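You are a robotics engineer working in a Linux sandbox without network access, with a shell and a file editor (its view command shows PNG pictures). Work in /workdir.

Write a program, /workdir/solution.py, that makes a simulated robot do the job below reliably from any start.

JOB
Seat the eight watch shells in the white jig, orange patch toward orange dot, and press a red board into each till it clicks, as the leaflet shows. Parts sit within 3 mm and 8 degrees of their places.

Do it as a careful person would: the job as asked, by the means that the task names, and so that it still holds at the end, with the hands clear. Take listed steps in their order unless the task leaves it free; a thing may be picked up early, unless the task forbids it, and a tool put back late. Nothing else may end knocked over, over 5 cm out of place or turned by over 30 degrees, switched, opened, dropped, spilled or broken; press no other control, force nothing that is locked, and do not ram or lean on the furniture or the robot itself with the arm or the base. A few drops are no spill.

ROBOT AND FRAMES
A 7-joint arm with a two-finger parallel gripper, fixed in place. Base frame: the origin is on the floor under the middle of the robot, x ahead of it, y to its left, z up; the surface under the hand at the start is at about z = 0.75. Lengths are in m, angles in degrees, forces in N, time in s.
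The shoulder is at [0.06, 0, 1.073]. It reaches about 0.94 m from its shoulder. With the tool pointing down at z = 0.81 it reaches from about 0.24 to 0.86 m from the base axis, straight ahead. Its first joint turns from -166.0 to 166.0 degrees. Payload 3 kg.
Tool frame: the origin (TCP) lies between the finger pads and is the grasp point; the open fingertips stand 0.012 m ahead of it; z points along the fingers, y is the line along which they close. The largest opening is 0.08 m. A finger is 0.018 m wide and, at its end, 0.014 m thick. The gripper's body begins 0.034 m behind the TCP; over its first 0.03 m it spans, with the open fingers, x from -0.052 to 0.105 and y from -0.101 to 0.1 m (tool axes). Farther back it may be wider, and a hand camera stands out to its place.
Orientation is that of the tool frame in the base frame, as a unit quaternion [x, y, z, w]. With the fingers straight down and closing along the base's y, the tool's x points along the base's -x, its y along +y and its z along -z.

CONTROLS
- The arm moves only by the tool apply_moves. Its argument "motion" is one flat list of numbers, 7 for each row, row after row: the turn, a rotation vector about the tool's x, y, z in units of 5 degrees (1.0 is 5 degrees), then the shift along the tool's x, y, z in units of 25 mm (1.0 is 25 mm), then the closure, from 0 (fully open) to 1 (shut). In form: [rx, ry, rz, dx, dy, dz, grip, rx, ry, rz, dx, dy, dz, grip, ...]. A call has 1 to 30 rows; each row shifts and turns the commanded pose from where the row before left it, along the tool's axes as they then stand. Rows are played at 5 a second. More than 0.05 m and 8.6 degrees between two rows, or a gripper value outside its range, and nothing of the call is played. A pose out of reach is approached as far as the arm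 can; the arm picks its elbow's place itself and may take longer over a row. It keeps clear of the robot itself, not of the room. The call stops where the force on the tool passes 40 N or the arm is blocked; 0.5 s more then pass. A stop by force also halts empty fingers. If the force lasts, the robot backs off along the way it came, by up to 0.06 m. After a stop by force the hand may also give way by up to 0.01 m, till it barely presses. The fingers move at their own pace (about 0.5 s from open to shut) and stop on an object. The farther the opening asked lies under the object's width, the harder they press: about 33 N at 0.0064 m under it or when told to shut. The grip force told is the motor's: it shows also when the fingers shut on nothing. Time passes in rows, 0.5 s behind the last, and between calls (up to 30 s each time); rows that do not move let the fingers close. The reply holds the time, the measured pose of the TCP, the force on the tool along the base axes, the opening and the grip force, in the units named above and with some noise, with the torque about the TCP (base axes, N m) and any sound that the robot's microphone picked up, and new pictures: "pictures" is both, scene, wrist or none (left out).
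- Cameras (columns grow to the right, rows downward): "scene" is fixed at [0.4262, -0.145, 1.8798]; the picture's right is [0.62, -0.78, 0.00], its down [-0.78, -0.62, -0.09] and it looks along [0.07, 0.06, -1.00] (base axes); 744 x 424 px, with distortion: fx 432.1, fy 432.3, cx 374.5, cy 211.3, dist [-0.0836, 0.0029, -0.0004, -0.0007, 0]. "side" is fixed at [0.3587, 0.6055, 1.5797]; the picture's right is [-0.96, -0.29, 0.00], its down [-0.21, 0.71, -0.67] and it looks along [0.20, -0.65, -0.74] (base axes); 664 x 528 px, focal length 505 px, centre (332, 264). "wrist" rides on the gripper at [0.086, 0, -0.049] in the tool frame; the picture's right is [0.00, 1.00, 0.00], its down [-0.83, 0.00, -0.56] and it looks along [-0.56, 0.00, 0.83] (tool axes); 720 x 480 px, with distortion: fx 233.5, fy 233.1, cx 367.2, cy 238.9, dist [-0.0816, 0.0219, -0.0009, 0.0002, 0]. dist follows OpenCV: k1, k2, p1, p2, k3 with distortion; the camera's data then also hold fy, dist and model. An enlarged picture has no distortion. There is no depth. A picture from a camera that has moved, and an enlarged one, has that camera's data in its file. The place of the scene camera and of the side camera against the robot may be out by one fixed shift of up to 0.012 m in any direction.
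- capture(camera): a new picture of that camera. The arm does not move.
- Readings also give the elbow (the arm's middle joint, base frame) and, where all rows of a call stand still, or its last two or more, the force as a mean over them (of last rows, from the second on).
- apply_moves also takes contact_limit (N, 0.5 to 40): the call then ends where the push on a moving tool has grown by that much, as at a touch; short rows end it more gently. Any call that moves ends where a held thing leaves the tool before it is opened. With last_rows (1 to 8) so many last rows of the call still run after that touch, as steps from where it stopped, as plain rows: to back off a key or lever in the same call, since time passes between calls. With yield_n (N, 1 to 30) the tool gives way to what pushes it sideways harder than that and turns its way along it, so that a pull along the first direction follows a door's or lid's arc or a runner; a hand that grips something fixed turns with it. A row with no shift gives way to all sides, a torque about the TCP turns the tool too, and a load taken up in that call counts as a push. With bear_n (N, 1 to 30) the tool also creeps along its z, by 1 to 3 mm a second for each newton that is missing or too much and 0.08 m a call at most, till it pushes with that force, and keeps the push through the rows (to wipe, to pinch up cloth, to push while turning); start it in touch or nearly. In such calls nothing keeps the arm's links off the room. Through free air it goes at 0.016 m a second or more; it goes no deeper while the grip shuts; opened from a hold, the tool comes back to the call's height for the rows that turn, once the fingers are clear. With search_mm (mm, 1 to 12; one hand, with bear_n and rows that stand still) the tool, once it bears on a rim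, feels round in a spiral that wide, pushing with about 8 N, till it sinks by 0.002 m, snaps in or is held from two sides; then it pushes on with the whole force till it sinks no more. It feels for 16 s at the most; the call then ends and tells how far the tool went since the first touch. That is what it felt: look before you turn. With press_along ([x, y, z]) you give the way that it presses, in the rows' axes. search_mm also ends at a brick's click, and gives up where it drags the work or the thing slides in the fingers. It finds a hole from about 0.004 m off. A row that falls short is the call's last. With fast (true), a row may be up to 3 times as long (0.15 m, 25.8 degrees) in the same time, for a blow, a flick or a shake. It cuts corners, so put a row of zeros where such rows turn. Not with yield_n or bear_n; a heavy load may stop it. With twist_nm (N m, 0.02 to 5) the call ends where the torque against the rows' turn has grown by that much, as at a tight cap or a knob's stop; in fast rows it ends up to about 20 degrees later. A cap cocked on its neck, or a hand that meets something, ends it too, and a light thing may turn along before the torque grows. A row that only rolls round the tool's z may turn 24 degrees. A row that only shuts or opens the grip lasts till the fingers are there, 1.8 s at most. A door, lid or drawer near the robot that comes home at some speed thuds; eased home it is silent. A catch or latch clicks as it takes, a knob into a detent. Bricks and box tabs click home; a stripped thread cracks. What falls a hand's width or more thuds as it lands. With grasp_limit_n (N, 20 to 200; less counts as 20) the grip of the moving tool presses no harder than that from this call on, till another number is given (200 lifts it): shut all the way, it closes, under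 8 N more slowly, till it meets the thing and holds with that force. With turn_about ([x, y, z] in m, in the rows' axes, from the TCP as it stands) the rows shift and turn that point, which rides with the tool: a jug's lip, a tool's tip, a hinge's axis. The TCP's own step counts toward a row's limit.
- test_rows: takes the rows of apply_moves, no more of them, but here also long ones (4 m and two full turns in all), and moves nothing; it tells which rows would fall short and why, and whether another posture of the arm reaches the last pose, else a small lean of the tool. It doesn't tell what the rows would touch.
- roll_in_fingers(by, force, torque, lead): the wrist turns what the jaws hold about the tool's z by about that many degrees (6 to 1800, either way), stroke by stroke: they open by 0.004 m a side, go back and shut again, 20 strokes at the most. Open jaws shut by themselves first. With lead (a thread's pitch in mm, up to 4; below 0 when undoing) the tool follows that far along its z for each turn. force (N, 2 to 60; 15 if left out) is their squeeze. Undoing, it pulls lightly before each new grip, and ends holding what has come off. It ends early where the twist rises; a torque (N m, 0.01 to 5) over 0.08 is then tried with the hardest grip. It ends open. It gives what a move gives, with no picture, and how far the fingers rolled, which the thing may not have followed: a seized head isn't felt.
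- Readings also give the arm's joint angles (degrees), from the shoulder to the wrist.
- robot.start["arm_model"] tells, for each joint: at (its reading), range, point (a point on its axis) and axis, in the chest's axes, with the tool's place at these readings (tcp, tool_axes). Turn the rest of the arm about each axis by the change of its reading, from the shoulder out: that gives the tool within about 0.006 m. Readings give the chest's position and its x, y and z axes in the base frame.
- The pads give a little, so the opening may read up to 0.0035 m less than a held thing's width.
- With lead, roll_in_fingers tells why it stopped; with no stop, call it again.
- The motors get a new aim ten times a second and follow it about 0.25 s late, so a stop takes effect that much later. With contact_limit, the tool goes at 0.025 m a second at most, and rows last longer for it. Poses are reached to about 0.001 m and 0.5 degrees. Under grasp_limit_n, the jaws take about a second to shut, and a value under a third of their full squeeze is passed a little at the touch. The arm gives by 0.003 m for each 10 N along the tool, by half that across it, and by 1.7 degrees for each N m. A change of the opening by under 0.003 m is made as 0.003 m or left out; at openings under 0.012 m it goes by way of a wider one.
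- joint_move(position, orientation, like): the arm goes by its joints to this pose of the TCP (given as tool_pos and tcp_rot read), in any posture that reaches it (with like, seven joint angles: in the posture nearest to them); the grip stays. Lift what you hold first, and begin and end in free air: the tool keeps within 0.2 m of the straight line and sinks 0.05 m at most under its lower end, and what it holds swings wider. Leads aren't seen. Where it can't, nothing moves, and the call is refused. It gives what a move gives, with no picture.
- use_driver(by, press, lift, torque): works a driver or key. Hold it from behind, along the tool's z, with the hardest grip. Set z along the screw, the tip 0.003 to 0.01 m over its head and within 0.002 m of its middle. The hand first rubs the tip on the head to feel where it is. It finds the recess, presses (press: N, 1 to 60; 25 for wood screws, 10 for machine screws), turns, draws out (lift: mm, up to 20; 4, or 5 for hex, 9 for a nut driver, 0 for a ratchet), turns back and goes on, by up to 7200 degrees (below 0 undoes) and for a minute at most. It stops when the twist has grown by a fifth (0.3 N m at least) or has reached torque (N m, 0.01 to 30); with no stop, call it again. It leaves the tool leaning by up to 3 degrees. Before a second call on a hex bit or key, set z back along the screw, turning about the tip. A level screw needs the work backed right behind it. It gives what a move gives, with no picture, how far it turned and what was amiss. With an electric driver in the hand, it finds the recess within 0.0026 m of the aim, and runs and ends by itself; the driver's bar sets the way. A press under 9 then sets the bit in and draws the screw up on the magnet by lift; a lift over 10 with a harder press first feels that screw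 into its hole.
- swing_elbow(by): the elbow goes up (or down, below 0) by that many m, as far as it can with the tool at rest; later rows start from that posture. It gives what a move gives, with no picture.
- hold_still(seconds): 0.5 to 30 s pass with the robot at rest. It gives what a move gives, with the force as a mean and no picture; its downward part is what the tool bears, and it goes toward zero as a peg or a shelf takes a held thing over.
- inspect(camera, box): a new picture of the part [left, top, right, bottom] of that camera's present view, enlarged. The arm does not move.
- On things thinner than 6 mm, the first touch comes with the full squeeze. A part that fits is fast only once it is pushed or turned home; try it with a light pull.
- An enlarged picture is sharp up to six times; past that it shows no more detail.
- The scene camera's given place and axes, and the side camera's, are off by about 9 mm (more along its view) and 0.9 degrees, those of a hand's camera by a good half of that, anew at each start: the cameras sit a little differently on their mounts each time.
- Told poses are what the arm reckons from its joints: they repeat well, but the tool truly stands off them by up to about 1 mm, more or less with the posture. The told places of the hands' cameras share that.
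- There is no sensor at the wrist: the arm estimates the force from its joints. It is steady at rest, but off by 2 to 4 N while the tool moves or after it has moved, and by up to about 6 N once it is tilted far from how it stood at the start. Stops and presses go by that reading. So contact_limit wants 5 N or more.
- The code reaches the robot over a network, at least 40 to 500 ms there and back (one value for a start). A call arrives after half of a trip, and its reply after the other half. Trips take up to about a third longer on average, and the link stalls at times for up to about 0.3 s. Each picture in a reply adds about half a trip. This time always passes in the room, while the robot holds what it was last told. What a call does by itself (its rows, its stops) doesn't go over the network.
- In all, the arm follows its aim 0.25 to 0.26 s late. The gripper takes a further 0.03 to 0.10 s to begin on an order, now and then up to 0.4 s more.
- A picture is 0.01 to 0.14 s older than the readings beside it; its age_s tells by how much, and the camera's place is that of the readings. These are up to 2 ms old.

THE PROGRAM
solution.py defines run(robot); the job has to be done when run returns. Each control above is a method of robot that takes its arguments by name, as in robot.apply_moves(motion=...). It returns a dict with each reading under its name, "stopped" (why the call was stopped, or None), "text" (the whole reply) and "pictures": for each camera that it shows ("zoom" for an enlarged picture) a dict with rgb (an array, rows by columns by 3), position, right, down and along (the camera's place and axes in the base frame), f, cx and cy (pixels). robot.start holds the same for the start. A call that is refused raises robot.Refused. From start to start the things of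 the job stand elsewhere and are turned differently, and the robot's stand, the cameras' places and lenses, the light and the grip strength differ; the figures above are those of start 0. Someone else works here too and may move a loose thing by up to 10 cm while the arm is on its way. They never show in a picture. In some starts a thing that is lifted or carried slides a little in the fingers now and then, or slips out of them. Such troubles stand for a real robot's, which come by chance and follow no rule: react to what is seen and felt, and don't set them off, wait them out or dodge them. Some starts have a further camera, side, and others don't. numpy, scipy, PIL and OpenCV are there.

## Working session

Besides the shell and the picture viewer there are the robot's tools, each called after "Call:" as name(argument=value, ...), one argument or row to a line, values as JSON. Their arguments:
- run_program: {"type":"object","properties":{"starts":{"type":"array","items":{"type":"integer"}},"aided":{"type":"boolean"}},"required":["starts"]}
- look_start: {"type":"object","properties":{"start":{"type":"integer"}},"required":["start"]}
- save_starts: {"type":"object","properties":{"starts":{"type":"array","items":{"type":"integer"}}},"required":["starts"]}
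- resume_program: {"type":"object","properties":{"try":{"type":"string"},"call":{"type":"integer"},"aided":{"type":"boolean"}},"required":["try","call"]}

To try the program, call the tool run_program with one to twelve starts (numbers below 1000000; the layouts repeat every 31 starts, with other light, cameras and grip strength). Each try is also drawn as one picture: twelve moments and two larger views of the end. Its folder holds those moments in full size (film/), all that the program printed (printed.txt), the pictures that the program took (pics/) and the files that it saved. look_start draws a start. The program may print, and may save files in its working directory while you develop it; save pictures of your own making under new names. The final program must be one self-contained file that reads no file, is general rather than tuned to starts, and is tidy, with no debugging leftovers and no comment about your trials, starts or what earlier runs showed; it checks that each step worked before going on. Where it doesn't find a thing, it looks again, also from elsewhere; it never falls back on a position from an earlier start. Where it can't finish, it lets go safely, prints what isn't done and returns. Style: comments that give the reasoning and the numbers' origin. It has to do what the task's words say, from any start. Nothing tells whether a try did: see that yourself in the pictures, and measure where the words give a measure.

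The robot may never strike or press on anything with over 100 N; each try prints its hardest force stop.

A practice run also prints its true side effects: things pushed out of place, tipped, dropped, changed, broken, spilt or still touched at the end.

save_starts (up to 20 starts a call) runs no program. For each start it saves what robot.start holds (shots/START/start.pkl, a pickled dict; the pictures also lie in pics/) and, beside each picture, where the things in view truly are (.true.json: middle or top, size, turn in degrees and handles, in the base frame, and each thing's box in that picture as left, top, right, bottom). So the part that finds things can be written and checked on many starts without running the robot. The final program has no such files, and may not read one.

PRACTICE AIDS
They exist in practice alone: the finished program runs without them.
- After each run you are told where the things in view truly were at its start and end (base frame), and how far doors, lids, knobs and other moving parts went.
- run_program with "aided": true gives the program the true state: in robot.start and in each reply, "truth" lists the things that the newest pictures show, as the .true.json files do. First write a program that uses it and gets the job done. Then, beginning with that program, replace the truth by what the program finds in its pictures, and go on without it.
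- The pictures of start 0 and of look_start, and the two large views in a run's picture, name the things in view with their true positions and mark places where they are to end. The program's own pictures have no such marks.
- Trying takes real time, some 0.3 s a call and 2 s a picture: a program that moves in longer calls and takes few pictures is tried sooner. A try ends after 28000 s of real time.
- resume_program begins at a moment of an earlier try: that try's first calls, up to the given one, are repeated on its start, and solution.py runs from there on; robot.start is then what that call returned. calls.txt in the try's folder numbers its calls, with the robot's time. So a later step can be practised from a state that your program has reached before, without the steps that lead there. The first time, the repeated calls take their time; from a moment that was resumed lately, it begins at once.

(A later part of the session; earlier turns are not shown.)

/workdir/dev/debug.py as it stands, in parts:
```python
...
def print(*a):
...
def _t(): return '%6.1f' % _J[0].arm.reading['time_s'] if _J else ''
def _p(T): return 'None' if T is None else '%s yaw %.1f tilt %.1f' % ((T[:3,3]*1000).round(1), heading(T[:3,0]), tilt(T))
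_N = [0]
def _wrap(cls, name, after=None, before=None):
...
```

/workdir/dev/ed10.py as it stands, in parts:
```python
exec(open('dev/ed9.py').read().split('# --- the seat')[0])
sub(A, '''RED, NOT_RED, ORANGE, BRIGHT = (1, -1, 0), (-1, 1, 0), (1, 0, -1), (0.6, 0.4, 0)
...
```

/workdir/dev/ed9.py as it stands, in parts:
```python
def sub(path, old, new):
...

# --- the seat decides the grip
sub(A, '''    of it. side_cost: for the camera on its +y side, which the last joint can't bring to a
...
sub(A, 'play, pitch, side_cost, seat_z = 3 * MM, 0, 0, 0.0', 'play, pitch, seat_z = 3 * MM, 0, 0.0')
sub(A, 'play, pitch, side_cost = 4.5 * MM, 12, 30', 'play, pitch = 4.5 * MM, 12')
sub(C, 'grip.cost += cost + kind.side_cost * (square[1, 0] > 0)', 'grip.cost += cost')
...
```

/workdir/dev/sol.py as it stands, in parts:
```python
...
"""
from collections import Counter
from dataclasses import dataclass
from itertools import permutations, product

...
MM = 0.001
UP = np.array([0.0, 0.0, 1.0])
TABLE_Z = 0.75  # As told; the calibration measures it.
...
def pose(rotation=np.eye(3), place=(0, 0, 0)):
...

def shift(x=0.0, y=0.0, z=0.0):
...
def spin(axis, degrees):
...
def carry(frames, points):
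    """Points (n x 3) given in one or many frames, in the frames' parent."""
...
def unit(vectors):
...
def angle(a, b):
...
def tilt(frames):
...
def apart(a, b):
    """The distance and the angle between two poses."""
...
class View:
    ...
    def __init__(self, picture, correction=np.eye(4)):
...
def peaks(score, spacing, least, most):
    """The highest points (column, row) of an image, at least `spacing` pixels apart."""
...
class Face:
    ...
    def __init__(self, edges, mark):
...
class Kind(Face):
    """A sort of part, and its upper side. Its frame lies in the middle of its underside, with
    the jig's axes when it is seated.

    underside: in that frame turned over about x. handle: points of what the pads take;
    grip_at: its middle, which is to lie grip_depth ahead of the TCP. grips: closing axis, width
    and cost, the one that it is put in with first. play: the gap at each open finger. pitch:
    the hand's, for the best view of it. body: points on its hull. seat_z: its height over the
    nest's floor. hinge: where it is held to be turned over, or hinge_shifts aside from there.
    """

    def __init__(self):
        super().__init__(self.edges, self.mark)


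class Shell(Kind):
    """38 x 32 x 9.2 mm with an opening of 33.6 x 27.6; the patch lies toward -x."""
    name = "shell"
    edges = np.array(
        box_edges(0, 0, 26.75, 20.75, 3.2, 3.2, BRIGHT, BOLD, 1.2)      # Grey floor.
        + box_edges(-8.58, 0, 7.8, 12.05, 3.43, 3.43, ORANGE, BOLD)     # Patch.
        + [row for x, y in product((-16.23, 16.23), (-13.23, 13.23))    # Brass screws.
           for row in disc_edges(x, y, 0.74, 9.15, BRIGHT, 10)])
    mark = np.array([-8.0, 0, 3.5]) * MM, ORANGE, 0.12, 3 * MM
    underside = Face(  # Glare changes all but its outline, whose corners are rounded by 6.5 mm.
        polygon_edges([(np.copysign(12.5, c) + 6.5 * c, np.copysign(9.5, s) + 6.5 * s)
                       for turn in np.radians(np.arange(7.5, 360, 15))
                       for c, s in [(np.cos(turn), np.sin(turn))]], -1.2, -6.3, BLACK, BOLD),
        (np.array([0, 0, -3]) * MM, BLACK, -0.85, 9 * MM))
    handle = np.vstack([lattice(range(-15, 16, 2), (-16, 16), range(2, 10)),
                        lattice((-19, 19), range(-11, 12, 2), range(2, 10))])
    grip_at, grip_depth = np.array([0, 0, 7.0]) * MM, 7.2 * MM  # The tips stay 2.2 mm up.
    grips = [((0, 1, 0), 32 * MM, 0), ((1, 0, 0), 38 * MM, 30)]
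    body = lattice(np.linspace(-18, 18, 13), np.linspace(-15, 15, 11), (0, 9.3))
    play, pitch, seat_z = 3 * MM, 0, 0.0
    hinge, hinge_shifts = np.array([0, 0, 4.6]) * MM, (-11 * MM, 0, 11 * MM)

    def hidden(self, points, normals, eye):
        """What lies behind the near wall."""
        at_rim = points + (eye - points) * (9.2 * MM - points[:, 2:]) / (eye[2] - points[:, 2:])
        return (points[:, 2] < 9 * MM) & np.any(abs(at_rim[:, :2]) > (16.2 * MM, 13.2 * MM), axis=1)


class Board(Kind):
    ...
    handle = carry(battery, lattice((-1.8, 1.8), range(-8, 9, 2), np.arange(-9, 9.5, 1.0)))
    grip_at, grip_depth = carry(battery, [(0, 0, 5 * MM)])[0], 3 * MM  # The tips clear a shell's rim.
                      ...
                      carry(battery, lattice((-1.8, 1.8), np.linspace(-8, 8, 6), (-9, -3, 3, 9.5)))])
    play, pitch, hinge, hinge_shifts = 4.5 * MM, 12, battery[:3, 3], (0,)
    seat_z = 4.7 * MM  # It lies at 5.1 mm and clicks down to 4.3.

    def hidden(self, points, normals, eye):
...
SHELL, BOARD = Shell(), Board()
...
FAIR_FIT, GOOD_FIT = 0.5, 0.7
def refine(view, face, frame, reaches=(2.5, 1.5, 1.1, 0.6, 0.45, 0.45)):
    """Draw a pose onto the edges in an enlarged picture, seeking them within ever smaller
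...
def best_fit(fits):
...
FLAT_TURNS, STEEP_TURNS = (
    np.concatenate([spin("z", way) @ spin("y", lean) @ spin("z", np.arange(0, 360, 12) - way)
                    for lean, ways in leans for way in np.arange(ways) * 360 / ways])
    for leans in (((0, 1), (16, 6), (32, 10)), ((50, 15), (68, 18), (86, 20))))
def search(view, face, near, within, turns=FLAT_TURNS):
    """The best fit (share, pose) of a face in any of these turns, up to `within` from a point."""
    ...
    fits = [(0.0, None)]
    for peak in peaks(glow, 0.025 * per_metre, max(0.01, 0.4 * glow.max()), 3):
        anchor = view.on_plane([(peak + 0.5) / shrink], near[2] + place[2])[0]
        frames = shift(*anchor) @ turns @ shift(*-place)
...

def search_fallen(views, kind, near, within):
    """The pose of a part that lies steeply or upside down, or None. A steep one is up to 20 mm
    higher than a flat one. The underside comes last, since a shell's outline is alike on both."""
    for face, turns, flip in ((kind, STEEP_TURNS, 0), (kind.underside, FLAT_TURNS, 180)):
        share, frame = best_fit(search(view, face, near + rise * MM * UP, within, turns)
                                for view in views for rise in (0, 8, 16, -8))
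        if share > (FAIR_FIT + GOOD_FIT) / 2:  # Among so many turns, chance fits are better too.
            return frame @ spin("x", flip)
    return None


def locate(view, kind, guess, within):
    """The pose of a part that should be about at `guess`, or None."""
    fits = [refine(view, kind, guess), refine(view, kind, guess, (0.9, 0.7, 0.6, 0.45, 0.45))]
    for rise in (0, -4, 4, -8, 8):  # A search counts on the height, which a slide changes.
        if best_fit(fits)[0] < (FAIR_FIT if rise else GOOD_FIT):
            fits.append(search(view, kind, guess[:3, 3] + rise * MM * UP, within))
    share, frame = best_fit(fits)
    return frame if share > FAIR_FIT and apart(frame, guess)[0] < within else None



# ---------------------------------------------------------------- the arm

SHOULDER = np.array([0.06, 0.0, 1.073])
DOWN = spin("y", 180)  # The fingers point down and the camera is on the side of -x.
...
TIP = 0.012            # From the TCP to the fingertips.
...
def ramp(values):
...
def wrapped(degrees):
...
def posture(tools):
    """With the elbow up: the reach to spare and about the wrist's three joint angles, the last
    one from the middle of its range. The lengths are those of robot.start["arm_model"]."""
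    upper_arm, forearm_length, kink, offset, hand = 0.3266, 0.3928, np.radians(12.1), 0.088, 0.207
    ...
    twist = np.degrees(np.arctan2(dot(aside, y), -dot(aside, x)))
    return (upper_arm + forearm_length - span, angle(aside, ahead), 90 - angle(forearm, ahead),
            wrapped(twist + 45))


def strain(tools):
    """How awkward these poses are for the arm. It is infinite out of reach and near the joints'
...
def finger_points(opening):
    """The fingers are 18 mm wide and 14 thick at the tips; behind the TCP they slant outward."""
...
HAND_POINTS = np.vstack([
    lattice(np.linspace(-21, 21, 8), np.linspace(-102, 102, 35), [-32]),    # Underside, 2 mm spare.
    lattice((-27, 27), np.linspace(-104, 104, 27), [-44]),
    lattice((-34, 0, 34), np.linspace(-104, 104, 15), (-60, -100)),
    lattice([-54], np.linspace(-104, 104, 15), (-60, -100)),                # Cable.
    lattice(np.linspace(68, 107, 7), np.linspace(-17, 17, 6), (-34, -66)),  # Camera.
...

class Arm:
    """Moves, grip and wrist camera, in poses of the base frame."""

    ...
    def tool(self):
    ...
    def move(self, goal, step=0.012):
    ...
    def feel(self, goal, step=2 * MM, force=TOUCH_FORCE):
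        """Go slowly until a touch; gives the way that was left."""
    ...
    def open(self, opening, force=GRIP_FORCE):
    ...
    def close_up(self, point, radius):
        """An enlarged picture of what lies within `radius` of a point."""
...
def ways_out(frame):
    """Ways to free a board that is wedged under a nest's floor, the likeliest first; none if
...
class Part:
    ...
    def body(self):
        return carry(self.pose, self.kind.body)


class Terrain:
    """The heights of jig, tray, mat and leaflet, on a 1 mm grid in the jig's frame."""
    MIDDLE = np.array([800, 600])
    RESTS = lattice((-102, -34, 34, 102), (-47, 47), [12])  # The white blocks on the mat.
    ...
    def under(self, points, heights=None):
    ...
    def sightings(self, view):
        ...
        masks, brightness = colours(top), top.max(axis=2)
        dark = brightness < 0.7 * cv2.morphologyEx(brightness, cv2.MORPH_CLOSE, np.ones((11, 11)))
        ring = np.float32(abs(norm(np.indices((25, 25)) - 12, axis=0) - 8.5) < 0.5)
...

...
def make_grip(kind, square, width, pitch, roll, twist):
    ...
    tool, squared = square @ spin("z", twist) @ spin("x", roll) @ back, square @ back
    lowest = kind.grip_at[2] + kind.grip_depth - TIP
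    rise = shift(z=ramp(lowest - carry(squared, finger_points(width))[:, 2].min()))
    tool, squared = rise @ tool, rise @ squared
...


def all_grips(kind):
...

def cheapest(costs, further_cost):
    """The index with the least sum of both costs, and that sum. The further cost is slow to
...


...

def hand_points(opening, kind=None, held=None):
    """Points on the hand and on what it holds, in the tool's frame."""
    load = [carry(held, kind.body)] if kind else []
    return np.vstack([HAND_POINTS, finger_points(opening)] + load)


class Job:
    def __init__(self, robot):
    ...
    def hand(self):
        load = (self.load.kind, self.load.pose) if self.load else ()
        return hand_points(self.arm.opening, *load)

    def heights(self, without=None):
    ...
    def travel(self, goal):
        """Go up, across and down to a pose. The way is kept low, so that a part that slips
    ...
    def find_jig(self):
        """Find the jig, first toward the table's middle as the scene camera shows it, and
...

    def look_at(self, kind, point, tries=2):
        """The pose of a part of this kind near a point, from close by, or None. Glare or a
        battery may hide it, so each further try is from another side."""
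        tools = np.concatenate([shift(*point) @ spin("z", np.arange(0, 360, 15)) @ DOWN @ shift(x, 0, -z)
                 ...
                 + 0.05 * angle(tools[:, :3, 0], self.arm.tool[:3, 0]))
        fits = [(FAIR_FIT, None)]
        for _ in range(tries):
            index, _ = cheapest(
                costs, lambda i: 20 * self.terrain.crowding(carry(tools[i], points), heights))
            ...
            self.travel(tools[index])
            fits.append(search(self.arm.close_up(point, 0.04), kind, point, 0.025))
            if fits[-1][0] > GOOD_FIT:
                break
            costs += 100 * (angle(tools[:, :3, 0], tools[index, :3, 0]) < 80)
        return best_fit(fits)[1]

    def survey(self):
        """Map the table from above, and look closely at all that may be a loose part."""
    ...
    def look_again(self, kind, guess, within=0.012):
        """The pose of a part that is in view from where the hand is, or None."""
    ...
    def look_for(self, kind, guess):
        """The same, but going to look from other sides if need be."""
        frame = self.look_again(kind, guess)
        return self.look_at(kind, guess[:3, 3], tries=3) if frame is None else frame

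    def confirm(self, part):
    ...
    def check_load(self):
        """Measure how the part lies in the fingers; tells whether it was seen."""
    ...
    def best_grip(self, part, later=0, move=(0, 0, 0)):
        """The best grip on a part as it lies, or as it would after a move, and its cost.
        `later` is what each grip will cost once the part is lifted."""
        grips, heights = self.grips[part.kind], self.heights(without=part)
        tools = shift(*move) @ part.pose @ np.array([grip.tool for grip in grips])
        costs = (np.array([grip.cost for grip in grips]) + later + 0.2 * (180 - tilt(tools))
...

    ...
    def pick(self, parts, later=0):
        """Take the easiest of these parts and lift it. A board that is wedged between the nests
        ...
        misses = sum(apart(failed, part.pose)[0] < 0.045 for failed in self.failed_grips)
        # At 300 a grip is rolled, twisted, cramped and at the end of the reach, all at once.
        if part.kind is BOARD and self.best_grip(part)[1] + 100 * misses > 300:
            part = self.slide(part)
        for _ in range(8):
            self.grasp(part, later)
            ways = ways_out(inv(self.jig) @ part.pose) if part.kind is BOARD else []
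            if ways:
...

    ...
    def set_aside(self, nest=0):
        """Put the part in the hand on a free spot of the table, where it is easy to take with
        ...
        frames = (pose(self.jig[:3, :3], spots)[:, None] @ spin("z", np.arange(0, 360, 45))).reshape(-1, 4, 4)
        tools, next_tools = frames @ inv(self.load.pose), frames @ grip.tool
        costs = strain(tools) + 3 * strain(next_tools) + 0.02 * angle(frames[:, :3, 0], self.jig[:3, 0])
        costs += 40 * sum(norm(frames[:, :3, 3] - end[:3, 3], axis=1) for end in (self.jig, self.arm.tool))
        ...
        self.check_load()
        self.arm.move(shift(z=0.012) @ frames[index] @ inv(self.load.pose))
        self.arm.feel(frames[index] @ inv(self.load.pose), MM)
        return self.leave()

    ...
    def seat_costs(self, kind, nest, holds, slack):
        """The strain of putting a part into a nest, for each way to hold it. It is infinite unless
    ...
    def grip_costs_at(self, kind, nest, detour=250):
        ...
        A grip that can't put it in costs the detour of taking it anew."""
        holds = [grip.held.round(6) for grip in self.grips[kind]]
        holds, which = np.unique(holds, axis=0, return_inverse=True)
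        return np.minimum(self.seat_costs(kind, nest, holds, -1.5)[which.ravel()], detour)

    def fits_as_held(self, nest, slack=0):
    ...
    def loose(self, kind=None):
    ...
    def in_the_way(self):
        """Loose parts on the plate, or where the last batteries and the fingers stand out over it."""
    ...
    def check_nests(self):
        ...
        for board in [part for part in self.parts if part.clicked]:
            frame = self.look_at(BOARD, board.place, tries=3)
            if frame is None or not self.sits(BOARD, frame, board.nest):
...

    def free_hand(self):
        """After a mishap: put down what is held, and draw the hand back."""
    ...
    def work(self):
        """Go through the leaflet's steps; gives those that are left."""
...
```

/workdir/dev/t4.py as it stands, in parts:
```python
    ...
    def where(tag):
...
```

```bash
cd /workdir && cat > dev/ed11.py <<'EOF'
exec(open('dev/ed9.py').read().split('# --- the seat')[0])

# ---- vision
sub(A, '''    nest's floor. hinge: where it is held to be turned over, or hinge_shifts aside from there.
''', '''    nest's floor.
''')
sub(A, '''    hinge, hinge_shifts = np.array([0, 0, 4.6]) * MM, (-11 * MM, 0, 11 * MM)
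''', '')
sub(A, 'play, pitch, hinge, hinge_shifts = 4.5 * MM, 12, battery[:3, 3], (0,)', 'play, pitch = 4.5 * MM, 12')
sub(A, '''        super().__init__(self.edges, self.mark)
''', '''        super().__init__(self.edges, self.mark)

    def face_toward(self, point):
        """The side that is seen from a point, and that side's frame."""
        return (self, np.eye(4)) if point[2] > 0 else (self.underside, spin("x", 180))
''')
sub(A, '''    for peak in peaks(glow, 0.025 * per_metre, max(0.01, 0.4 * glow.max()), 3):
''', '''    spots = peaks(glow, 0.025 * per_metre, max(0.01, 0.4 * glow.max()), 3)
    for peak in sorted(spots, key=lambda spot: norm(spot - middle)):
''')
s = open(A).read(); i = s.index('def search_fallen')
open(A, 'w').write(s[:i] + '''def search_fallen(views, kind, near, within):
    """The pose of a part that lies steeply, and so up to 16 mm higher, or upside down; or None."""
    fits = [(0.9 * GOOD_FIT, None)]  # Among so many turns, chance fits are better too.
    for view, rise in product(views, (-8, 0, 8, 16)):
        for side, turns in (UP, STEEP_TURNS), (-UP, FLAT_TURNS):
            face, flip = kind.face_toward(side)
            share, frame = search(view, face, near + rise * MM * UP, within, turns)
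            if frame is not None:
                fits.append((share, frame @ flip))
    return best_fit(fits)[1]


def locate(view, kind, guess, within):
    """The pose of a part that should be about at `guess`, or None."""
    face, flip = kind.face_toward((inv(guess) @ view.pose)[:3, 3])
    guess = guess @ flip
    fits = [refine(view, face, guess), refine(view, face, guess, (0.9, 0.7, 0.6, 0.45, 0.45))]
    for rise in (0, -4, 4, -8, 8):  # A search counts on the height, which a slide changes.
        if best_fit(fits)[0] < (FAIR_FIT if rise else GOOD_FIT):
            fits.append(search(view, face, guess[:3, 3] + rise * MM * UP, within))
    share, frame = best_fit(fits)
    return frame @ flip if share > FAIR_FIT and apart(frame, guess)[0] < within else None
''')
sub(A, '''from collections import Counter
''', '''from collections import Counter
from copy import copy
''')

# ---- arm
sub(B, '''    """With the elbow up: the reach to spare and about the wrist's three joint angles, the last
    one from the middle of its range. The lengths are those of robot.start["arm_model"]."""''',
'''    """With the elbow up: the wrist's room to spare, outward or down to 60 mm over the table, and
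    about its three joint angles, the last one from the middle of its range. The lengths are
    those of robot.start["arm_model"]."""''')
sub(B, '''    return (upper_arm + forearm_length - span, angle(aside, ahead), 90 - angle(forearm, ahead),
            wrapped(twist + 45))''', '''    spare = np.minimum(upper_arm + forearm_length - span, SHOULDER[2] + wrist[..., 2] - TABLE_Z - 0.06)
    return spare, angle(aside, ahead), 90 - angle(forearm, ahead), wrapped(twist + 45)''')
sub(D, '''def hand_points(opening, kind=None, held=None):
    """Points on the hand and on what it holds, in the tool's frame."""
    load = [carry(held, kind.body)] if kind else []
    return np.vstack([HAND_POINTS, finger_points(opening)] + load)


''', '')
sub(B, '''class Arm:
''', '''def hand_points(opening):
    return np.vstack([HAND_POINTS, finger_points(opening)])


class Arm:
''')
sub(D, '''        load = (self.load.kind, self.load.pose) if self.load else ()
        return hand_points(self.arm.opening, *load)
''', '''        """Points on the hand and on what it holds, in the tool's frame."""
        points = hand_points(self.arm.opening)
        return np.vstack([points, self.load.body]) if self.load else points
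''')

# ---- grips
sub(C, '''        return carry(self.pose, self.kind.body)
''', '''        return carry(self.pose, self.kind.body)

    @property
    def fallen(self):
        return tilt(self.pose) > 40  # Boards that lean on a rest or a nest have 35 at most.
''')
sub(C, '    lowest = kind.grip_at[2] + kind.grip_depth - TIP\n', '    lowest = ramp(kind.grip_at[2] + kind.grip_depth - TIP)\n')
sub(C, '''def cheapest(costs, further_cost):''', '''def resting_pose(load):
    """How a held part is put on level ground: upright, or as nearly so as the hand can lean,
    with the part or the fingertips touching."""
    hand, fingers = (carry(inv(load.pose), points) for points in (HAND_POINTS, finger_points(0)))
    if hand[:, 2].min() > -4 * MM:  # A held part may have slid by that much.
        return np.eye(4)
    turns = pose((DOWN @ spin("y", np.arange(-30, 67, 3)) @ load.pose)[:, :3, :3])
    turns[:, 2, 3] = -carry(turns, np.vstack([load.kind.body, fingers]))[..., 2].min(axis=1)
    return min(turns[carry(turns, hand)[..., 2].min(axis=1) > 3 * MM], key=tilt)


def righting_grips(part):
    """The grips on a fallen part, which cost the more the less upright they put it down and
    the farther it then has to sink. A hand turns it by about 75 degrees; so it comes to lie on
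    its side or topples the right way up. They are made on a stand-in that lies as it does."""
    kind, grips = part.kind, []
    for (axis, width, _), depth in product(kind.grips, (3, 7, 10, 13)):
        level = unit(np.cross(axis, part.pose[2, :3]))
        lying = pose([level, axis, np.cross(level, axis)])
        lying[2, 3] = -carry(lying, kind.body)[:, 2].min()
        standin = copy(kind)
        standin.handle, standin.body = carry(lying, kind.handle), carry(lying, kind.body)
        standin.grip_at, standin.grip_depth = standin.handle.mean(axis=0), depth * MM
        standin.grips = [((0, 1, 0), width, 300)]  # Any upright part goes first.
        for grip in all_grips(standin):
            grip.tool, grip.held = inv(lying) @ grip.tool, grip.held @ lying
            rest = Part(kind, resting_pose(Part(kind, grip.held)))
            grip.cost += 4 * tilt(rest.pose) + 3 * rest.body[:, 2].min() / MM + depth
            grips.append(grip)
    return grips


def cheapest(costs, further_cost):''')

# ---- job
sub(D, '''    def look_at(self, kind, point, tries=2):
        """The pose of a part of this kind near a point, from close by, or None. Glare or a
        battery may hide it, so each further try is from another side."""''', '''    def look_at(self, kind, point):
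        """The pose of a part of this kind near a point, from close by, or None. Glare or a
        battery may hide it, or it may face away, so each further try is from another side."""''')
sub(D, '''        fits = [(FAIR_FIT, None)]
        for _ in range(tries):
''', '''        fits, views = [(FAIR_FIT, None)], []
        for enough in (GOOD_FIT, FAIR_FIT, FAIR_FIT, FAIR_FIT):
''')
sub(D, '''            fits.append(search(self.arm.close_up(point, 0.04), kind, point, 0.025))
            if fits[-1][0] > GOOD_FIT:
                break
            costs += 100 * (angle(tools[:, :3, 0], tools[index, :3, 0]) < 80)
        return best_fit(fits)[1]
''', '''            views.append(self.arm.close_up(point, 0.04))
            fits.append(search(views[-1], kind, point, 0.025))
            if best_fit(fits)[0] > enough:
                break
            costs += 100 * (angle(tools[:, :3, 0], tools[index, :3, 0]) < 80)
        frame = best_fit(fits)[1]
        return search_fallen(views, kind, point, 0.025) if frame is None else frame
''')
sub(D, '''        """The same, but going to look from other sides if need be."""
        frame = self.look_again(kind, guess)
        return self.look_at(kind, guess[:3, 3], tries=3) if frame is None else frame
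''', '''        """The same, but going to look from other sides if need be: low down, as it may have toppled."""
        frame, foot = self.look_again(kind, guess), carry(guess, kind.body)[:, 2].min()
        point = np.r_[guess[:2, 3], min(guess[2, 3], foot + 6 * MM)]
        return self.look_at(kind, point) if frame is None else frame
''')
sub(D, "self.look_at(BOARD, board.place, tries=3)", "self.look_at(BOARD, board.place)")
sub(D, '''        grips, heights = self.grips[part.kind], self.heights(without=part)
        tools =''', '''        grips, later = (righting_grips(part), 0) if part.fallen else (self.grips[part.kind], later)
        if not grips:
            return None, np.inf
        heights = self.heights(without=part)
        tools =''')
sub(D, '''        if part.kind is BOARD and self.best_grip(part)[1] + 100 * misses > 300:
''', '''        flat_board = part.kind is BOARD and not part.fallen
        if flat_board and self.best_grip(part)[1] + 100 * misses > 300:
''')
sub(D, '''        # At 300 a grip is rolled, twisted, cramped and at the end of the reach, all at once.
        flat_board = part.kind is BOARD and not part.fallen
''', '''        flat_board = part.kind is BOARD and not part.fallen
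        # At 300 a grip is rolled, twisted, cramped and at the end of the reach, all at once.
''')
sub(D, "@ part.pose) if part.kind is BOARD else []", "@ part.pose) if flat_board else []")
sub(D, '''        tools, next_tools = frames @ inv(self.load.pose), frames @ grip.tool
''', '''        rest = resting_pose(self.load)
        tools, next_tools = frames @ rest @ inv(self.load.pose), frames @ grip.tool
''')
sub(D, '''        self.arm.move(shift(z=0.012) @ frames[index] @ inv(self.load.pose))
        self.arm.feel(frames[index] @ inv(self.load.pose), MM)
''', '''        goal = frames[index] @ rest @ inv(self.load.pose)
        self.arm.move(shift(z=0.012) @ goal)
        self.arm.feel(goal, MM)
''')
EOF
python3 dev/ed11.py && cat src/a_vision.py src/b_arm.py src/c_place.py src/d_job.py > dev/sol.py && cat > dev/rg.py <<'EOF'
import sys, time; sys.path.insert(0, '/workdir/dev')
from sol import *
np.set_printoptions(suppress=True, precision=1)
for kind, R in ((BOARD, spin('y', 156)), (BOARD, spin('z', 6) @ spin('y', 76) @ spin('z', -6)), (BOARD, spin('y', 55)), (BOARD, spin('z', 30) @ spin('y', 45) @ spin('z', -30)), (BOARD, spin('x', 60)), (SHELL, spin('x', 180)), (SHELL, spin('x', 90.1)), (SHELL, spin('y', 90.1)), (SHELL, spin('x', 44))):
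    p = Part(kind, R.copy()); p.pose[2, 3] -= p.body[:, 2].min()
    t = time.process_time(); gs = righting_grips(p)
    ok = [g for g in gs if carry(p.pose @ g.tool, hand_points(g.opening))[:, 2].min() > -1.5 * MM]
    print(kind.name, 'tilt %.0f' % tilt(R), len(gs), len(ok), 'cpu %.1f' % (time.process_time() - t))
    for g in sorted(ok, key=lambda g: g.cost)[:4]:
        T = p.pose @ g.tool; r = resting_pose(Part(kind, g.held)); T2 = r @ inv(g.held)
        x, y, z = carry(g.held, kind.handle).T; b = (abs(x) < 9 * MM) & (z < TIP)
        print('   cost %.0f w %.1f open %.1f' % (g.cost, g.width / MM, g.opening / MM), 'pitch %.0f roll %.0f' % (90 - angle(T[:3, 0], UP), 90 - angle(T[:3, 1], UP)), 'tcp', T[:3, 3] / MM, '-> tilt %.0f pitch %.0f drop %.1f' % (tilt(r), 90 - angle(T2[:3, 0], UP), carry(r, kind.body)[:, 2].min() / MM), 'pad x %.0f..%.0f z %.0f' % (x[b].min() / MM, x[b].max() / MM, z[b].min() / MM))
EOF
python3 dev/rg.py
```

```text
board tilt 156 262 118 cpu 1.7
   cost 759 w 16.0 open 27.1 pitch -18 roll 6 tcp [-17.1   0.3  19.2] -> tilt 84 pitch 54 drop 6.3 pad x -5..4 z 1
   cost 796 w 16.0 open 27.3 pitch 24 roll -6 tcp [-16.5   0.2  19.6] -> tilt 111 pitch -21 drop 0.0 pad x -4..5 z 1
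   cost 797 w 16.0 open 29.0 pitch -12 roll 14 tcp [-15.8   1.9  24.2] -> tilt 90 pitch 54 drop 1.9 pad x -5..1 z 6
   cost 799 w 16.0 open 29.1 pitch -12 roll 14 tcp [-16.6   1.5  21.3] -> tilt 90 pitch 54 drop 3.7 pad x -5..2 z 3
board tilt 76 259 8 cpu 1.6
   cost 348 w 16.0 open 25.0 pitch 48 roll 0 tcp [22.9 -0.4 14.7] -> tilt 0 pitch -28 drop 0.0 pad x -9..-5 z 7
   cost 351 w 16.0 open 25.0 pitch 48 roll 0 tcp [25.1 -0.1 14.7] -> tilt 0 pitch -28 drop 0.0 pad x -9..-5 z 7
   cost 386 w 16.0 open 28.4 pitch 48 roll 0 tcp [22.9 -1.5 14.7] -> tilt 0 pitch -28 drop 0.0 pad x -9..-5 z 7
   cost 389 w 16.0 open 28.4 pitch 48 roll 0 tcp [24.7  1.4 14.7] -> tilt 0 pitch -28 drop 0.0 pad x -9..-5 z 7
board tilt 55 2774 261 cpu 3.3
   cost 312 w 16.0 open 25.0 pitch 6 roll -5 tcp [23.5 -1.  16.4] -> tilt 0 pitch 61 drop 0.0 pad x -8..8 z 7
   cost 315 w 16.0 open 25.0 pitch 24 roll 5 tcp [28.6 -0.8 18.2] -> tilt 0 pitch -31 drop 0.0 pad x -8..-0 z 6
   cost 315 w 16.0 open 25.0 pitch 0 roll -5 tcp [24.6 -0.9 15.6] -> tilt 0 pitch 55 drop 0.0 pad x -8..8 z 5
   cost 322 w 16.0 open 25.0 pitch 30 roll 5 tcp [29.6 -0.8 18.4] -> tilt 0 pitch -25 drop 0.0 pad x -9..-1 z 6
board tilt 45 3048 601 cpu 3.8
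   cost 310 w 16.0 open 25.0 pitch 11 roll -17 tcp [28.9  4.4 19.6] -> tilt 0 pitch -30 drop 0.0 pad x -8..2 z 4
   cost 310 w 16.0 open 25.0 pitch 11 roll 17 tcp [24.8  3.5 19.6] -> tilt 0 pitch 54 drop 0.0 pad x -6..9 z 7
   cost 312 w 16.0 open 25.0 pitch 17 roll -17 tcp [29.8  4.8 20.2] -> tilt 0 pitch -24 drop 0.0 pad x -8..1 z 4
   cost 312 w 16.0 open 25.0 pitch 6 roll 17 tcp [25.9  3.6 18.9] -> tilt 0 pitch 48 drop 0.0 pad x -5..9 z 5
board tilt 60 3442 1299 cpu 3.9
   cost 325 w 3.6 open 12.6 pitch 30 roll -2 tcp [ 28.5 -16.1  42.3] -> tilt 0 pitch -29 drop 0.0 pad x -8..4 z 5
   cost 329 w 3.6 open 12.6 pitch 36 roll -2 tcp [ 27.7 -13.8  36.4] -> tilt 0 pitch -23 drop 0.0 pad x -9..7 z -1
   cost 332 w 3.6 open 12.6 pitch 36 roll -2 tcp [ 28.2 -15.5  39.4] -> tilt 0 pitch -23 drop 0.0 pad x -9..5 z 3
   cost 335 w 3.6 open 12.6 pitch 36 roll -2 tcp [ 28.8 -17.2  42.4] -> tilt 0 pitch -23 drop 0.0 pad x -9..3 z 6
shell tilt 180 4456 1096 cpu 7.8
   cost 763 w 32.0 open 38.0 pitch -18 roll 0 tcp [ 0.9  0.  14.2] -> tilt 102 pitch 60 drop 0.0 pad x -9..9 z 5
   cost 763 w 32.0 open 38.0 pitch -18 roll -0 tcp [-0.9  0.  14.2] -> tilt 102 pitch 60 drop 0.0 pad x -9..9 z 5
   cost 764 w 32.0 open 38.0 pitch 48 roll 0 tcp [-7.4  0.  16.5] -> tilt 102 pitch -30 drop 0.0 pad x -9..-3 z 5
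   cost 764 w 32.0 open 38.0 pitch 48 roll -0 tcp [ 7.4  0.  16.5] -> tilt 102 pitch -30 drop 0.0 pad x -9..-3 z 5
shell tilt 90 4604 2140 cpu 7.9
   cost 419 w 38.0 open 44.0 pitch 48 roll 0 tcp [  0.  -15.2  30.7] -> tilt 15 pitch -27 drop 0.0 pad x -4..8 z 4
   cost 425 w 38.0 open 44.0 pitch 48 roll 0 tcp [  0.  -10.7  24.7] -> tilt 18 pitch -24 drop 0.0 pad x -8..8 z -3
   cost 426 w 38.0 open 44.0 pitch -18 roll 0 tcp [ 0.  -9.5 30.2] -> tilt 15 pitch 57 drop 0.0 pad x -7..3 z -1
   cost 428 w 38.0 open 44.0 pitch 48 roll 0 tcp [  0.  -12.9  27.7] -> tilt 18 pitch -24 drop 0.0 pad x -6..8 z 1
shell tilt 90 4652 2380 cpu 8.1
   cost 419 w 32.0 open 38.0 pitch 48 roll 0 tcp [15.2  0.  33.7] -> tilt 15 pitch -27 drop 0.0 pad x -4..9 z 2
   cost 423 w 32.0 open 38.0 pitch -18 roll 0 tcp [ 8.6  0.  30.2] -> tilt 15 pitch 57 drop 0.0 pad x -8..4 z -7
   cost 425 w 32.0 open 38.0 pitch 48 roll 0 tcp [10.7  0.  27.7] -> tilt 18 pitch -24 drop 0.0 pad x -8..9 z -5
   cost 426 w 32.0 open 38.0 pitch -18 roll 0 tcp [ 9.5  0.  33.2] -> tilt 15 pitch 57 drop 0.0 pad x -8..3 z -3
shell tilt 44 4487 2065 cpu 4.4
   cost 303 w 38.0 open 44.0 pitch 0 roll 0 tcp [ 0.  -3.8 17.4] -> tilt 0 pitch 44 drop 0.0 pad x -9..9 z -7
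   cost 305 w 38.0 open 44.0 pitch 6 roll 0 tcp [ 0.  -3.5 18.3] -> tilt 0 pitch 50 drop 0.0 pad x -9..9 z -11
   cost 307 w 38.0 open 44.0 pitch 0 roll 0 tcp [ 0.  -3.8 21.4] -> tilt 0 pitch 44 drop 0.0 pad x -9..9 z -3
   cost 308 w 38.0 open 44.0 pitch 12 roll 0 tcp [ 0.  -3.2 19. ] -> tilt 0 pitch 56 drop 0.0 pad x -9..9 z -11
```

```bash
cd /workdir && cat > dev/ed12.py <<'EOF'
exec(open('dev/ed9.py').read().split('# --- the seat')[0])
sub(C, '''    if hand[:, 2].min() > -4 * MM:  # A held part may have slid by that much.
        return np.eye(4)
    turns = pose((DOWN @ spin("y", np.arange(-30, 67, 3)) @ load.pose)[:, :3, :3])
''', '''    turns = pose([np.eye(3), *(DOWN @ spin("y", np.arange(-30, 67, 3)) @ load.pose)[:, :3, :3]])
''')
sub(C, '''            rest = Part(kind, resting_pose(Part(kind, grip.held)))
            grip.cost += 4 * tilt(rest.pose) + 3 * rest.body[:, 2].min() / MM + depth
            grips.append(grip)
    return grips
''', '''            grips.append(grip)
    holds, which = distinct_holds(grips)
    rests = np.array([resting_pose(Part(kind, held)) for held in holds])
    # A degree must count for more than the 2.9 at most that it costs in the grip.
    return grips, (4 * tilt(rests) + 3 * carry(rests, kind.body)[..., 2].min(axis=1) / MM)[which]
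''')
sub(C, '''    """The grips on a fallen part, which cost the more the less upright they put it down and
    the farther it then has to sink. A hand turns it by about 75 degrees; so it comes to lie on
    its side or topples the right way up. They are made on a stand-in that lies as it does."""''',
'''    """The grips on a fallen part, made on a stand-in that lies as it does, and a cost for how
    tilted and how high each would leave it. The hand can turn it by about 75 degrees, so an
    upturned part is first put on its side, unless it topples the right way up from there."""''')
sub(C, '''[((0, 1, 0), width, 300)]  # Any upright part goes first.''', '''[((0, 1, 0), width, 300 + depth)]  # Any upright part goes first.''')
sub(C, '''def resting_pose(load):''', '''def distinct_holds(grips):
    """The ways in which these grips hold their part, and which of them each one does."""
    holds = np.reshape([grip.held for grip in grips], (-1, 4, 4)).round(6)
    holds, which = np.unique(holds, axis=0, return_inverse=True)
    return holds, which.ravel()


def resting_pose(load):''')
sub(D, '''        holds = [grip.held.round(6) for grip in self.grips[kind]]
        holds, which = np.unique(holds, axis=0, return_inverse=True)
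        return np.minimum(self.seat_costs(kind, nest, holds, -1.5)[which.ravel()], detour)
''', '''        holds, which = distinct_holds(self.grips[kind])
        return np.minimum(self.seat_costs(kind, nest, holds, -1.5)[which], detour)
''')
sub(D, '''        grips, later = (righting_grips(part), 0) if part.fallen else (self.grips[part.kind], later)
        if not grips:
            return None, np.inf
''', '''        grips, later = righting_grips(part) if part.fallen else (self.grips[part.kind], later)
''')
sub(C, '''    holds = np.reshape([grip.held for grip in grips], (-1, 4, 4)).round(6)
    holds, which = np.unique(holds, axis=0, return_inverse=True)
''', '''    holds, which = np.unique([grip.held.round(6) for grip in grips], axis=0, return_inverse=True)
''')
sub(C, 'cv2.MORPH_CLOSE, np.ones((11, 11)))', 'cv2.MORPH_CLOSE, np.ones((21, 21)))')
EOF
python3 dev/ed12.py && cat src/a_vision.py src/b_arm.py src/c_place.py src/d_job.py > dev/sol.py && cat > dev/rg2.py <<'EOF'
import sys, time; sys.path.insert(0, '/workdir/dev')
from sol import *
# are there always grips, and never an error?
least = {}
for i, R in enumerate(Rotation.random(60, random_state=1).as_matrix()):
    kind = SHELL if i % 6 == 0 else BOARD
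    p = Part(kind, pose(R)); t = time.process_time()
    if not p.fallen: continue
    gs, c = righting_grips(p); least.setdefault(kind.name, []).append((len(gs), round(tilt(p.pose)), round(time.process_time() - t, 1)))
for k in least: print(k, sorted(least[k])[:8])
EOF
python3 dev/rg2.py
cat > dev/t13.py <<'EOF'


# ---- practice: upset some parts, then do the job
def _truth(robot):
    t = robot.capture(camera='scene').get('truth') or []
    t = t['things'] if isinstance(t, dict) else t
    for x in t:
        if 'watch' in x['name'] and x.get('tilt', 0) > 36: print('@@ TRUTH', x['name'], x['centre'], x['yaw'], x['tilt'])
_bg = Job.grasp
def _grasp(s, part, later):
    _bg(s, part, later)
    if part.fallen: print('@@', _t(), '#%d' % _N[0], 'GRIPPED fallen', part.kind.name, _p(part.pose), 'pitch %.0f roll %.0f' % (90 - angle(s.arm.tool[:3, 0], UP), 90 - angle(s.arm.tool[:3, 1], UP)), 'w %.1f' % (s.arm.opening / MM), 'rest', _p(resting_pose(s.load)))
Job.grasp = _grasp
_wrap(Job, 'release', lambda r, s: _p(r))
def _run(robot):
    rng = np.random.default_rng(int(abs(robot.start['tool_pos'][0]) * 1e4))
    job = Job(robot); arm = job.arm
    job.find_jig(); job.survey()
    for _ in range(len(job.in_the_way())):
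        job.pick(job.in_the_way()); job.check_load(); job.set_aside()
    for n, kind in enumerate([BOARD, SHELL] * 3):
        try:
            gs = job.grips[kind]
            pitch = np.array([90 - angle(inv(g.held)[:3, 0], UP) for g in gs])
            parts = [p for p in job.loose(kind) if not (kind is BOARD and ways_out(inv(job.jig) @ p.pose))]
            job.pick(parts, np.where(pitch < -10, 0, 400) - np.array([100 * (g.width == 16 * MM) for g in gs]) * (n != 2) * 1.5); job.check_load()
            for _ in range(3000):
                at = job.jig @ shift(rng.uniform(-0.3, 0.3), rng.uniform(-0.15, 0.08), 0)
                goal = at @ spin('z', rng.uniform(0, 360)) @ DOWN @ spin('y', rng.uniform(80, 100))
                h = job.heights(); pts = carry(goal, job.hand()); goal[2, 3] += (job.terrain.under(pts, cv2.dilate(h, np.ones((21, 21)))) - pts[:, 2]).max() + 0.006
                if strain(goal) < 40 and goal[2, 3] < 0.86: break
            else:
                job.set_aside(); continue
            job.travel(goal); print('@@ UPSET', kind.name, _p(arm.tool @ job.load.pose), arm.reading['joint angles'])
            arm.open(arm.opening + 0.02); job.load = None; job.rise(0.03)
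        except (Trouble, robot.Refused) as e:
            print('Trouble', e); job.free_hand(); job.survey()
    job.travel(job.home); _truth(robot)
    print('@@ ======== WORK at #%d' % _N[0])
    job.surveyed = False; job.find_jig = lambda: None
    left = job.work(); _truth(robot)
    print('Not done' if left else 'All eight', [(k.name, n) for k, n in left])
EOF
./mk.sh dev/debug.py dev/t6.py dev/t11.py dev/t13.py
```

```text
shell [(4436, 41, 1.7), (4451, 138, 1.8), (4556, 47, 1.7), (4583, 57, 1.8), (4685, 83, 1.8), (4744, 111, 1.8), (4749, 107, 1.7), (4792, 103, 1.8)]
board [(90, 96, 1.4), (119, 114, 1.4), (134, 119, 1.4), (140, 107, 1.4), (153, 122, 1.4), (198, 142, 1.4), (249, 133, 1.5), (306, 120, 1.4)]
1683 dev/sol.py
```

Call:
run_program(
  starts=[1,2,3,4],
  aided=true,
)

```text
start 1: the program ran to its end; ended at 1642 s after 818 calls; force stops 0; side effects: none; picture: runs/045_start1/film.png
truly, at the start (base frame, m): bare watch shell middle [0.542, 0.483, 0.759], turned -106.0 degrees; bare watch shell middle [0.512, 0.415, 0.759], turned -113.0 degrees; bare watch shell middle [0.593, 0.46, 0.759], turned 56.0 degrees; bare watch shell middle [0.563, 0.392, 0.759], turned -116.0 degrees; bare watch shell middle [0.644, 0.438, 0.759], turned -125.0 degrees; bare watch shell middle [0.614, 0.37, 0.759], turned 70.0 degrees; bare watch shell middle [0.695, 0.415, 0.759], turned -115.0 degrees; bare watch shell middle [0.666, 0.347, 0.759], turned -104.0 degrees; red watch board middle [0.472, -0.222, 0.761], turned 15.0 degrees; red watch board middle [0.84, -0.28, 0.761], turned 73.0 degrees; red watch board middle [0.484, -0.009, 0.761], turned -16.0 degrees; red watch board middle [0.636, -0.15, 0.762], turned 78.0 degrees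; red watch board middle [0.75, -0.065, 0.761], turned 47.0 degrees; red watch board middle [0.506, -0.103, 0.766], turned -162.0 degrees; red watch board middle [0.743, -0.387, 0.762], turned -15.0 degrees; red watch board middle [0.529, -0.344, 0.77], turned -132.0 degrees
truly, at the end (base frame, m): bare watch shell middle [0.575, 0.158, 0.771], turned -90.0 degrees; bare watch shell middle [0.646, 0.158, 0.771], turned -90.0 degrees; bare watch shell middle [0.645, -0.052, 0.771], turned -90.0 degrees; bare watch shell middle [0.646, 0.088, 0.771], turned -90.0 degrees; bare watch shell middle [0.575, -0.052, 0.771], turned -90.0 degrees; bare watch shell middle [0.646, 0.018, 0.771], turned -90.0 degrees; bare watch shell middle [0.575, 0.089, 0.771], turned -90.0 degrees; bare watch shell middle [0.575, 0.017, 0.771], turned -90.0 degrees; red watch board middle [0.638, 0.151, 0.781], turned -90.0 degrees; red watch board middle [0.568, 0.01, 0.781], turned -90.0 degrees; red watch board middle [0.637, -0.06, 0.781], turned -90.0 degrees; red watch board middle [0.638, 0.081, 0.781], turned -90.0 degrees; red watch board middle [0.638, 0.011, 0.781], turned -90.0 degrees; red watch board middle [0.568, 0.15, 0.781], turned -90.0 degrees; red watch board middle [0.568, 0.081, 0.781], turned -90.0 degrees; red watch board middle [0.692, -0.167, 0.77], turned -21.0 degrees
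Not done [('board', 7)]
real 1171 cpu 132 troubles 6

start 2: the program ran to its end; ended at 1444 s after 882 calls; force stops 0; side effects: none; picture: runs/045_start2/film.png
truly, at the start (base frame, m): bare watch shell middle [0.492, 0.37, 0.759], turned -68.0 degrees; bare watch shell middle [0.511, 0.299, 0.759], turned -75.0 degrees; bare watch shell middle [0.546, 0.384, 0.759], turned 94.0 degrees; bare watch shell middle [0.566, 0.313, 0.759], turned -77.0 degrees; bare watch shell middle [0.601, 0.399, 0.759], turned -86.0 degrees; bare watch shell middle [0.62, 0.328, 0.759], turned 109.0 degrees; bare watch shell middle [0.655, 0.413, 0.759], turned -77.0 degrees; bare watch shell middle [0.674, 0.342, 0.759], turned -65.0 degrees; red watch board middle [0.807, -0.421, 0.761], turned 76.0 degrees; red watch board middle [0.529, -0.073, 0.761], turned -155.0 degrees; red watch board middle [0.643, -0.136, 0.762], turned -37.0 degrees; red watch board middle [0.728, -0.165, 0.763], turned -32.0 degrees; red watch board middle [0.558, 0.033, 0.767], turned 30.0 degrees; red watch board middle [0.52, -0.235, 0.761], turned 53.0 degrees; red watch board middle [0.697, -0.328, 0.765], turned -21.0 degrees; red watch board middle [0.676, -0.008, 0.773], turned 157.0 degrees
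truly, at the end (base frame, m): bare watch shell middle [0.625, 0.158, 0.771], turned -90.0 degrees; bare watch shell middle [0.694, 0.087, 0.771], turned -90.0 degrees; bare watch shell middle [0.695, 0.018, 0.771], turned -90.0 degrees; bare watch shell middle [0.626, -0.053, 0.771], turned -90.0 degrees; bare watch shell middle [0.625, 0.018, 0.771], turned -90.0 degrees; bare watch shell middle [0.696, 0.159, 0.771], turned -90.0 degrees; bare watch shell middle [0.625, 0.089, 0.771], turned -90.0 degrees; bare watch shell middle [0.695, -0.053, 0.771], turned -90.0 degrees; red watch board middle [0.618, -0.06, 0.781], turned -90.0 degrees; red watch board middle [0.687, -0.06, 0.781], turned -90.0 degrees; red watch board middle [0.687, 0.08, 0.781], turned -90.0 degrees; red watch board middle [0.617, 0.151, 0.781], turned -91.0 degrees; red watch board middle [0.688, 0.01, 0.781], turned -90.0 degrees; red watch board middle [0.618, 0.081, 0.781], turned -90.0 degrees; red watch board middle [0.618, 0.01, 0.781], turned -90.0 degrees; red watch board middle [0.688, 0.151, 0.781], turned -91.0 degrees
All eight []
real 1088 cpu 37 troubles 1

start 3: the program ran to its end; ended at 2057 s after 1062 calls; force stops 0; side effects: none; picture: runs/045_start3/film.png
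truly, at the start (base frame, m): bare watch shell middle [0.206, 0.678, 0.759], turned -28.0 degrees; bare watch shell middle [0.266, 0.635, 0.759], turned -35.0 degrees; bare watch shell middle [0.238, 0.724, 0.759], turned 133.0 degrees; bare watch shell middle [0.298, 0.68, 0.759], turned -38.0 degrees; bare watch shell middle [0.271, 0.769, 0.759], turned -47.0 degrees; bare watch shell middle [0.331, 0.726, 0.759], turned 148.0 degrees; bare watch shell middle [0.304, 0.814, 0.759], turned -37.0 degrees; bare watch shell middle [0.364, 0.771, 0.759], turned -26.0 degrees; red watch board middle [0.604, 0.549, 0.761], turned 104.0 degrees; red watch board middle [0.714, 0.053, 0.762], turned -97.0 degrees; red watch board middle [0.91, 0.215, 0.773], turned -101.0 degrees; red watch board middle [0.626, 0.473, 0.774], turned 145.0 degrees; red watch board middle [0.593, 0.276, 0.761], turned -166.0 degrees; red watch board middle [0.665, 0.115, 0.762], turned 127.0 degrees; red watch board middle [0.629, 0.361, 0.773], turned -179.0 degrees; red watch board middle [0.794, 0.298, 0.765], turned 13.0 degrees
truly, at the end (base frame, m): bare watch shell middle [0.585, 0.37, 0.771], turned -45.0 degrees; bare watch shell middle [0.436, 0.519, 0.771], turned -45.0 degrees; bare watch shell middle [0.486, 0.568, 0.771], turned -45.0 degrees; bare watch shell middle [0.535, 0.519, 0.771], turned -45.0 degrees; bare watch shell middle [0.634, 0.42, 0.771], turned -45.0 degrees; bare watch shell middle [0.585, 0.469, 0.771], turned -45.0 degrees; bare watch shell middle [0.536, 0.42, 0.771], turned -45.0 degrees; bare watch shell middle [0.486, 0.469, 0.771], turned -45.0 degrees; red watch board middle [0.634, 0.409, 0.781], turned -45.0 degrees; red watch board middle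 [0.585, 0.458, 0.781], turned -45.0 degrees; red watch board middle [0.436, 0.508, 0.781], turned -45.0 degrees; red watch board middle [0.535, 0.508, 0.781], turned -45.0 degrees; red watch board middle [0.486, 0.458, 0.781], turned -45.0 degrees; red watch board middle [0.536, 0.409, 0.781], turned -45.0 degrees; red watch board middle [0.486, 0.557, 0.781], turned -45.0 degrees; red watch board middle [0.585, 0.36, 0.781], turned -45.0 degrees
All eight []
real 1411 cpu 167 troubles 3

start 4: the program ran to its end; ended at 1586 s after 889 calls; force stops 0; side effects: none; picture: runs/045_start4/film.png
truly, at the start (base frame, m): bare watch shell middle [0.449, 0.336, 0.759], turned -70.0 degrees; bare watch shell middle [0.465, 0.264, 0.759], turned -77.0 degrees; bare watch shell middle [0.504, 0.348, 0.759], turned 92.0 degrees; bare watch shell middle [0.52, 0.276, 0.759], turned -80.0 degrees; bare watch shell middle [0.559, 0.36, 0.759], turned -88.0 degrees; bare watch shell middle [0.575, 0.288, 0.759], turned 106.0 degrees; bare watch shell middle [0.613, 0.373, 0.759], turned -79.0 degrees; bare watch shell middle [0.629, 0.3, 0.759], turned -68.0 degrees; red watch board middle [0.422, -0.235, 0.762], turned -67.0 degrees; red watch board middle [0.451, -0.448, 0.765], turned 81.0 degrees; red watch board middle [0.41, -0.314, 0.767], turned -132.0 degrees; red watch board middle [0.533, -0.069, 0.773], turned -54.0 degrees; red watch board middle [0.581, -0.468, 0.761], turned -12.0 degrees; red watch board middle [0.529, -0.335, 0.767], turned 19.0 degrees; red watch board middle [0.719, -0.079, 0.761], turned -38.0 degrees; red watch board middle [0.632, -0.191, 0.761], turned 95.0 degrees
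truly, at the end (base frame, m): bare watch shell middle [0.645, -0.102, 0.771], turned -90.0 degrees; bare watch shell middle [0.576, 0.108, 0.771], turned -90.0 degrees; bare watch shell middle [0.645, -0.032, 0.771], turned -90.0 degrees; bare watch shell middle [0.576, 0.038, 0.771], turned -90.0 degrees; bare watch shell middle [0.645, 0.037, 0.771], turned -90.0 degrees; bare watch shell middle [0.645, 0.108, 0.771], turned -90.0 degrees; bare watch shell middle [0.575, -0.102, 0.771], turned -90.0 degrees; bare watch shell middle [0.575, -0.031, 0.771], turned -90.0 degrees; red watch board middle [0.637, -0.039, 0.781], turned -92.0 degrees; red watch board middle [0.568, 0.031, 0.781], turned -90.0 degrees; red watch board middle [0.637, 0.101, 0.781], turned -90.0 degrees; red watch board middle [0.568, 0.101, 0.781], turned -90.0 degrees; red watch board middle [0.637, 0.03, 0.781], turned -90.0 degrees; red watch board middle [0.638, -0.109, 0.781], turned -90.0 degrees; red watch board middle [0.568, -0.109, 0.781], turned -90.0 degrees; red watch board middle [0.568, -0.039, 0.781], turned -90.0 degrees
All eight []
real 1104 cpu 77 troubles 2
```

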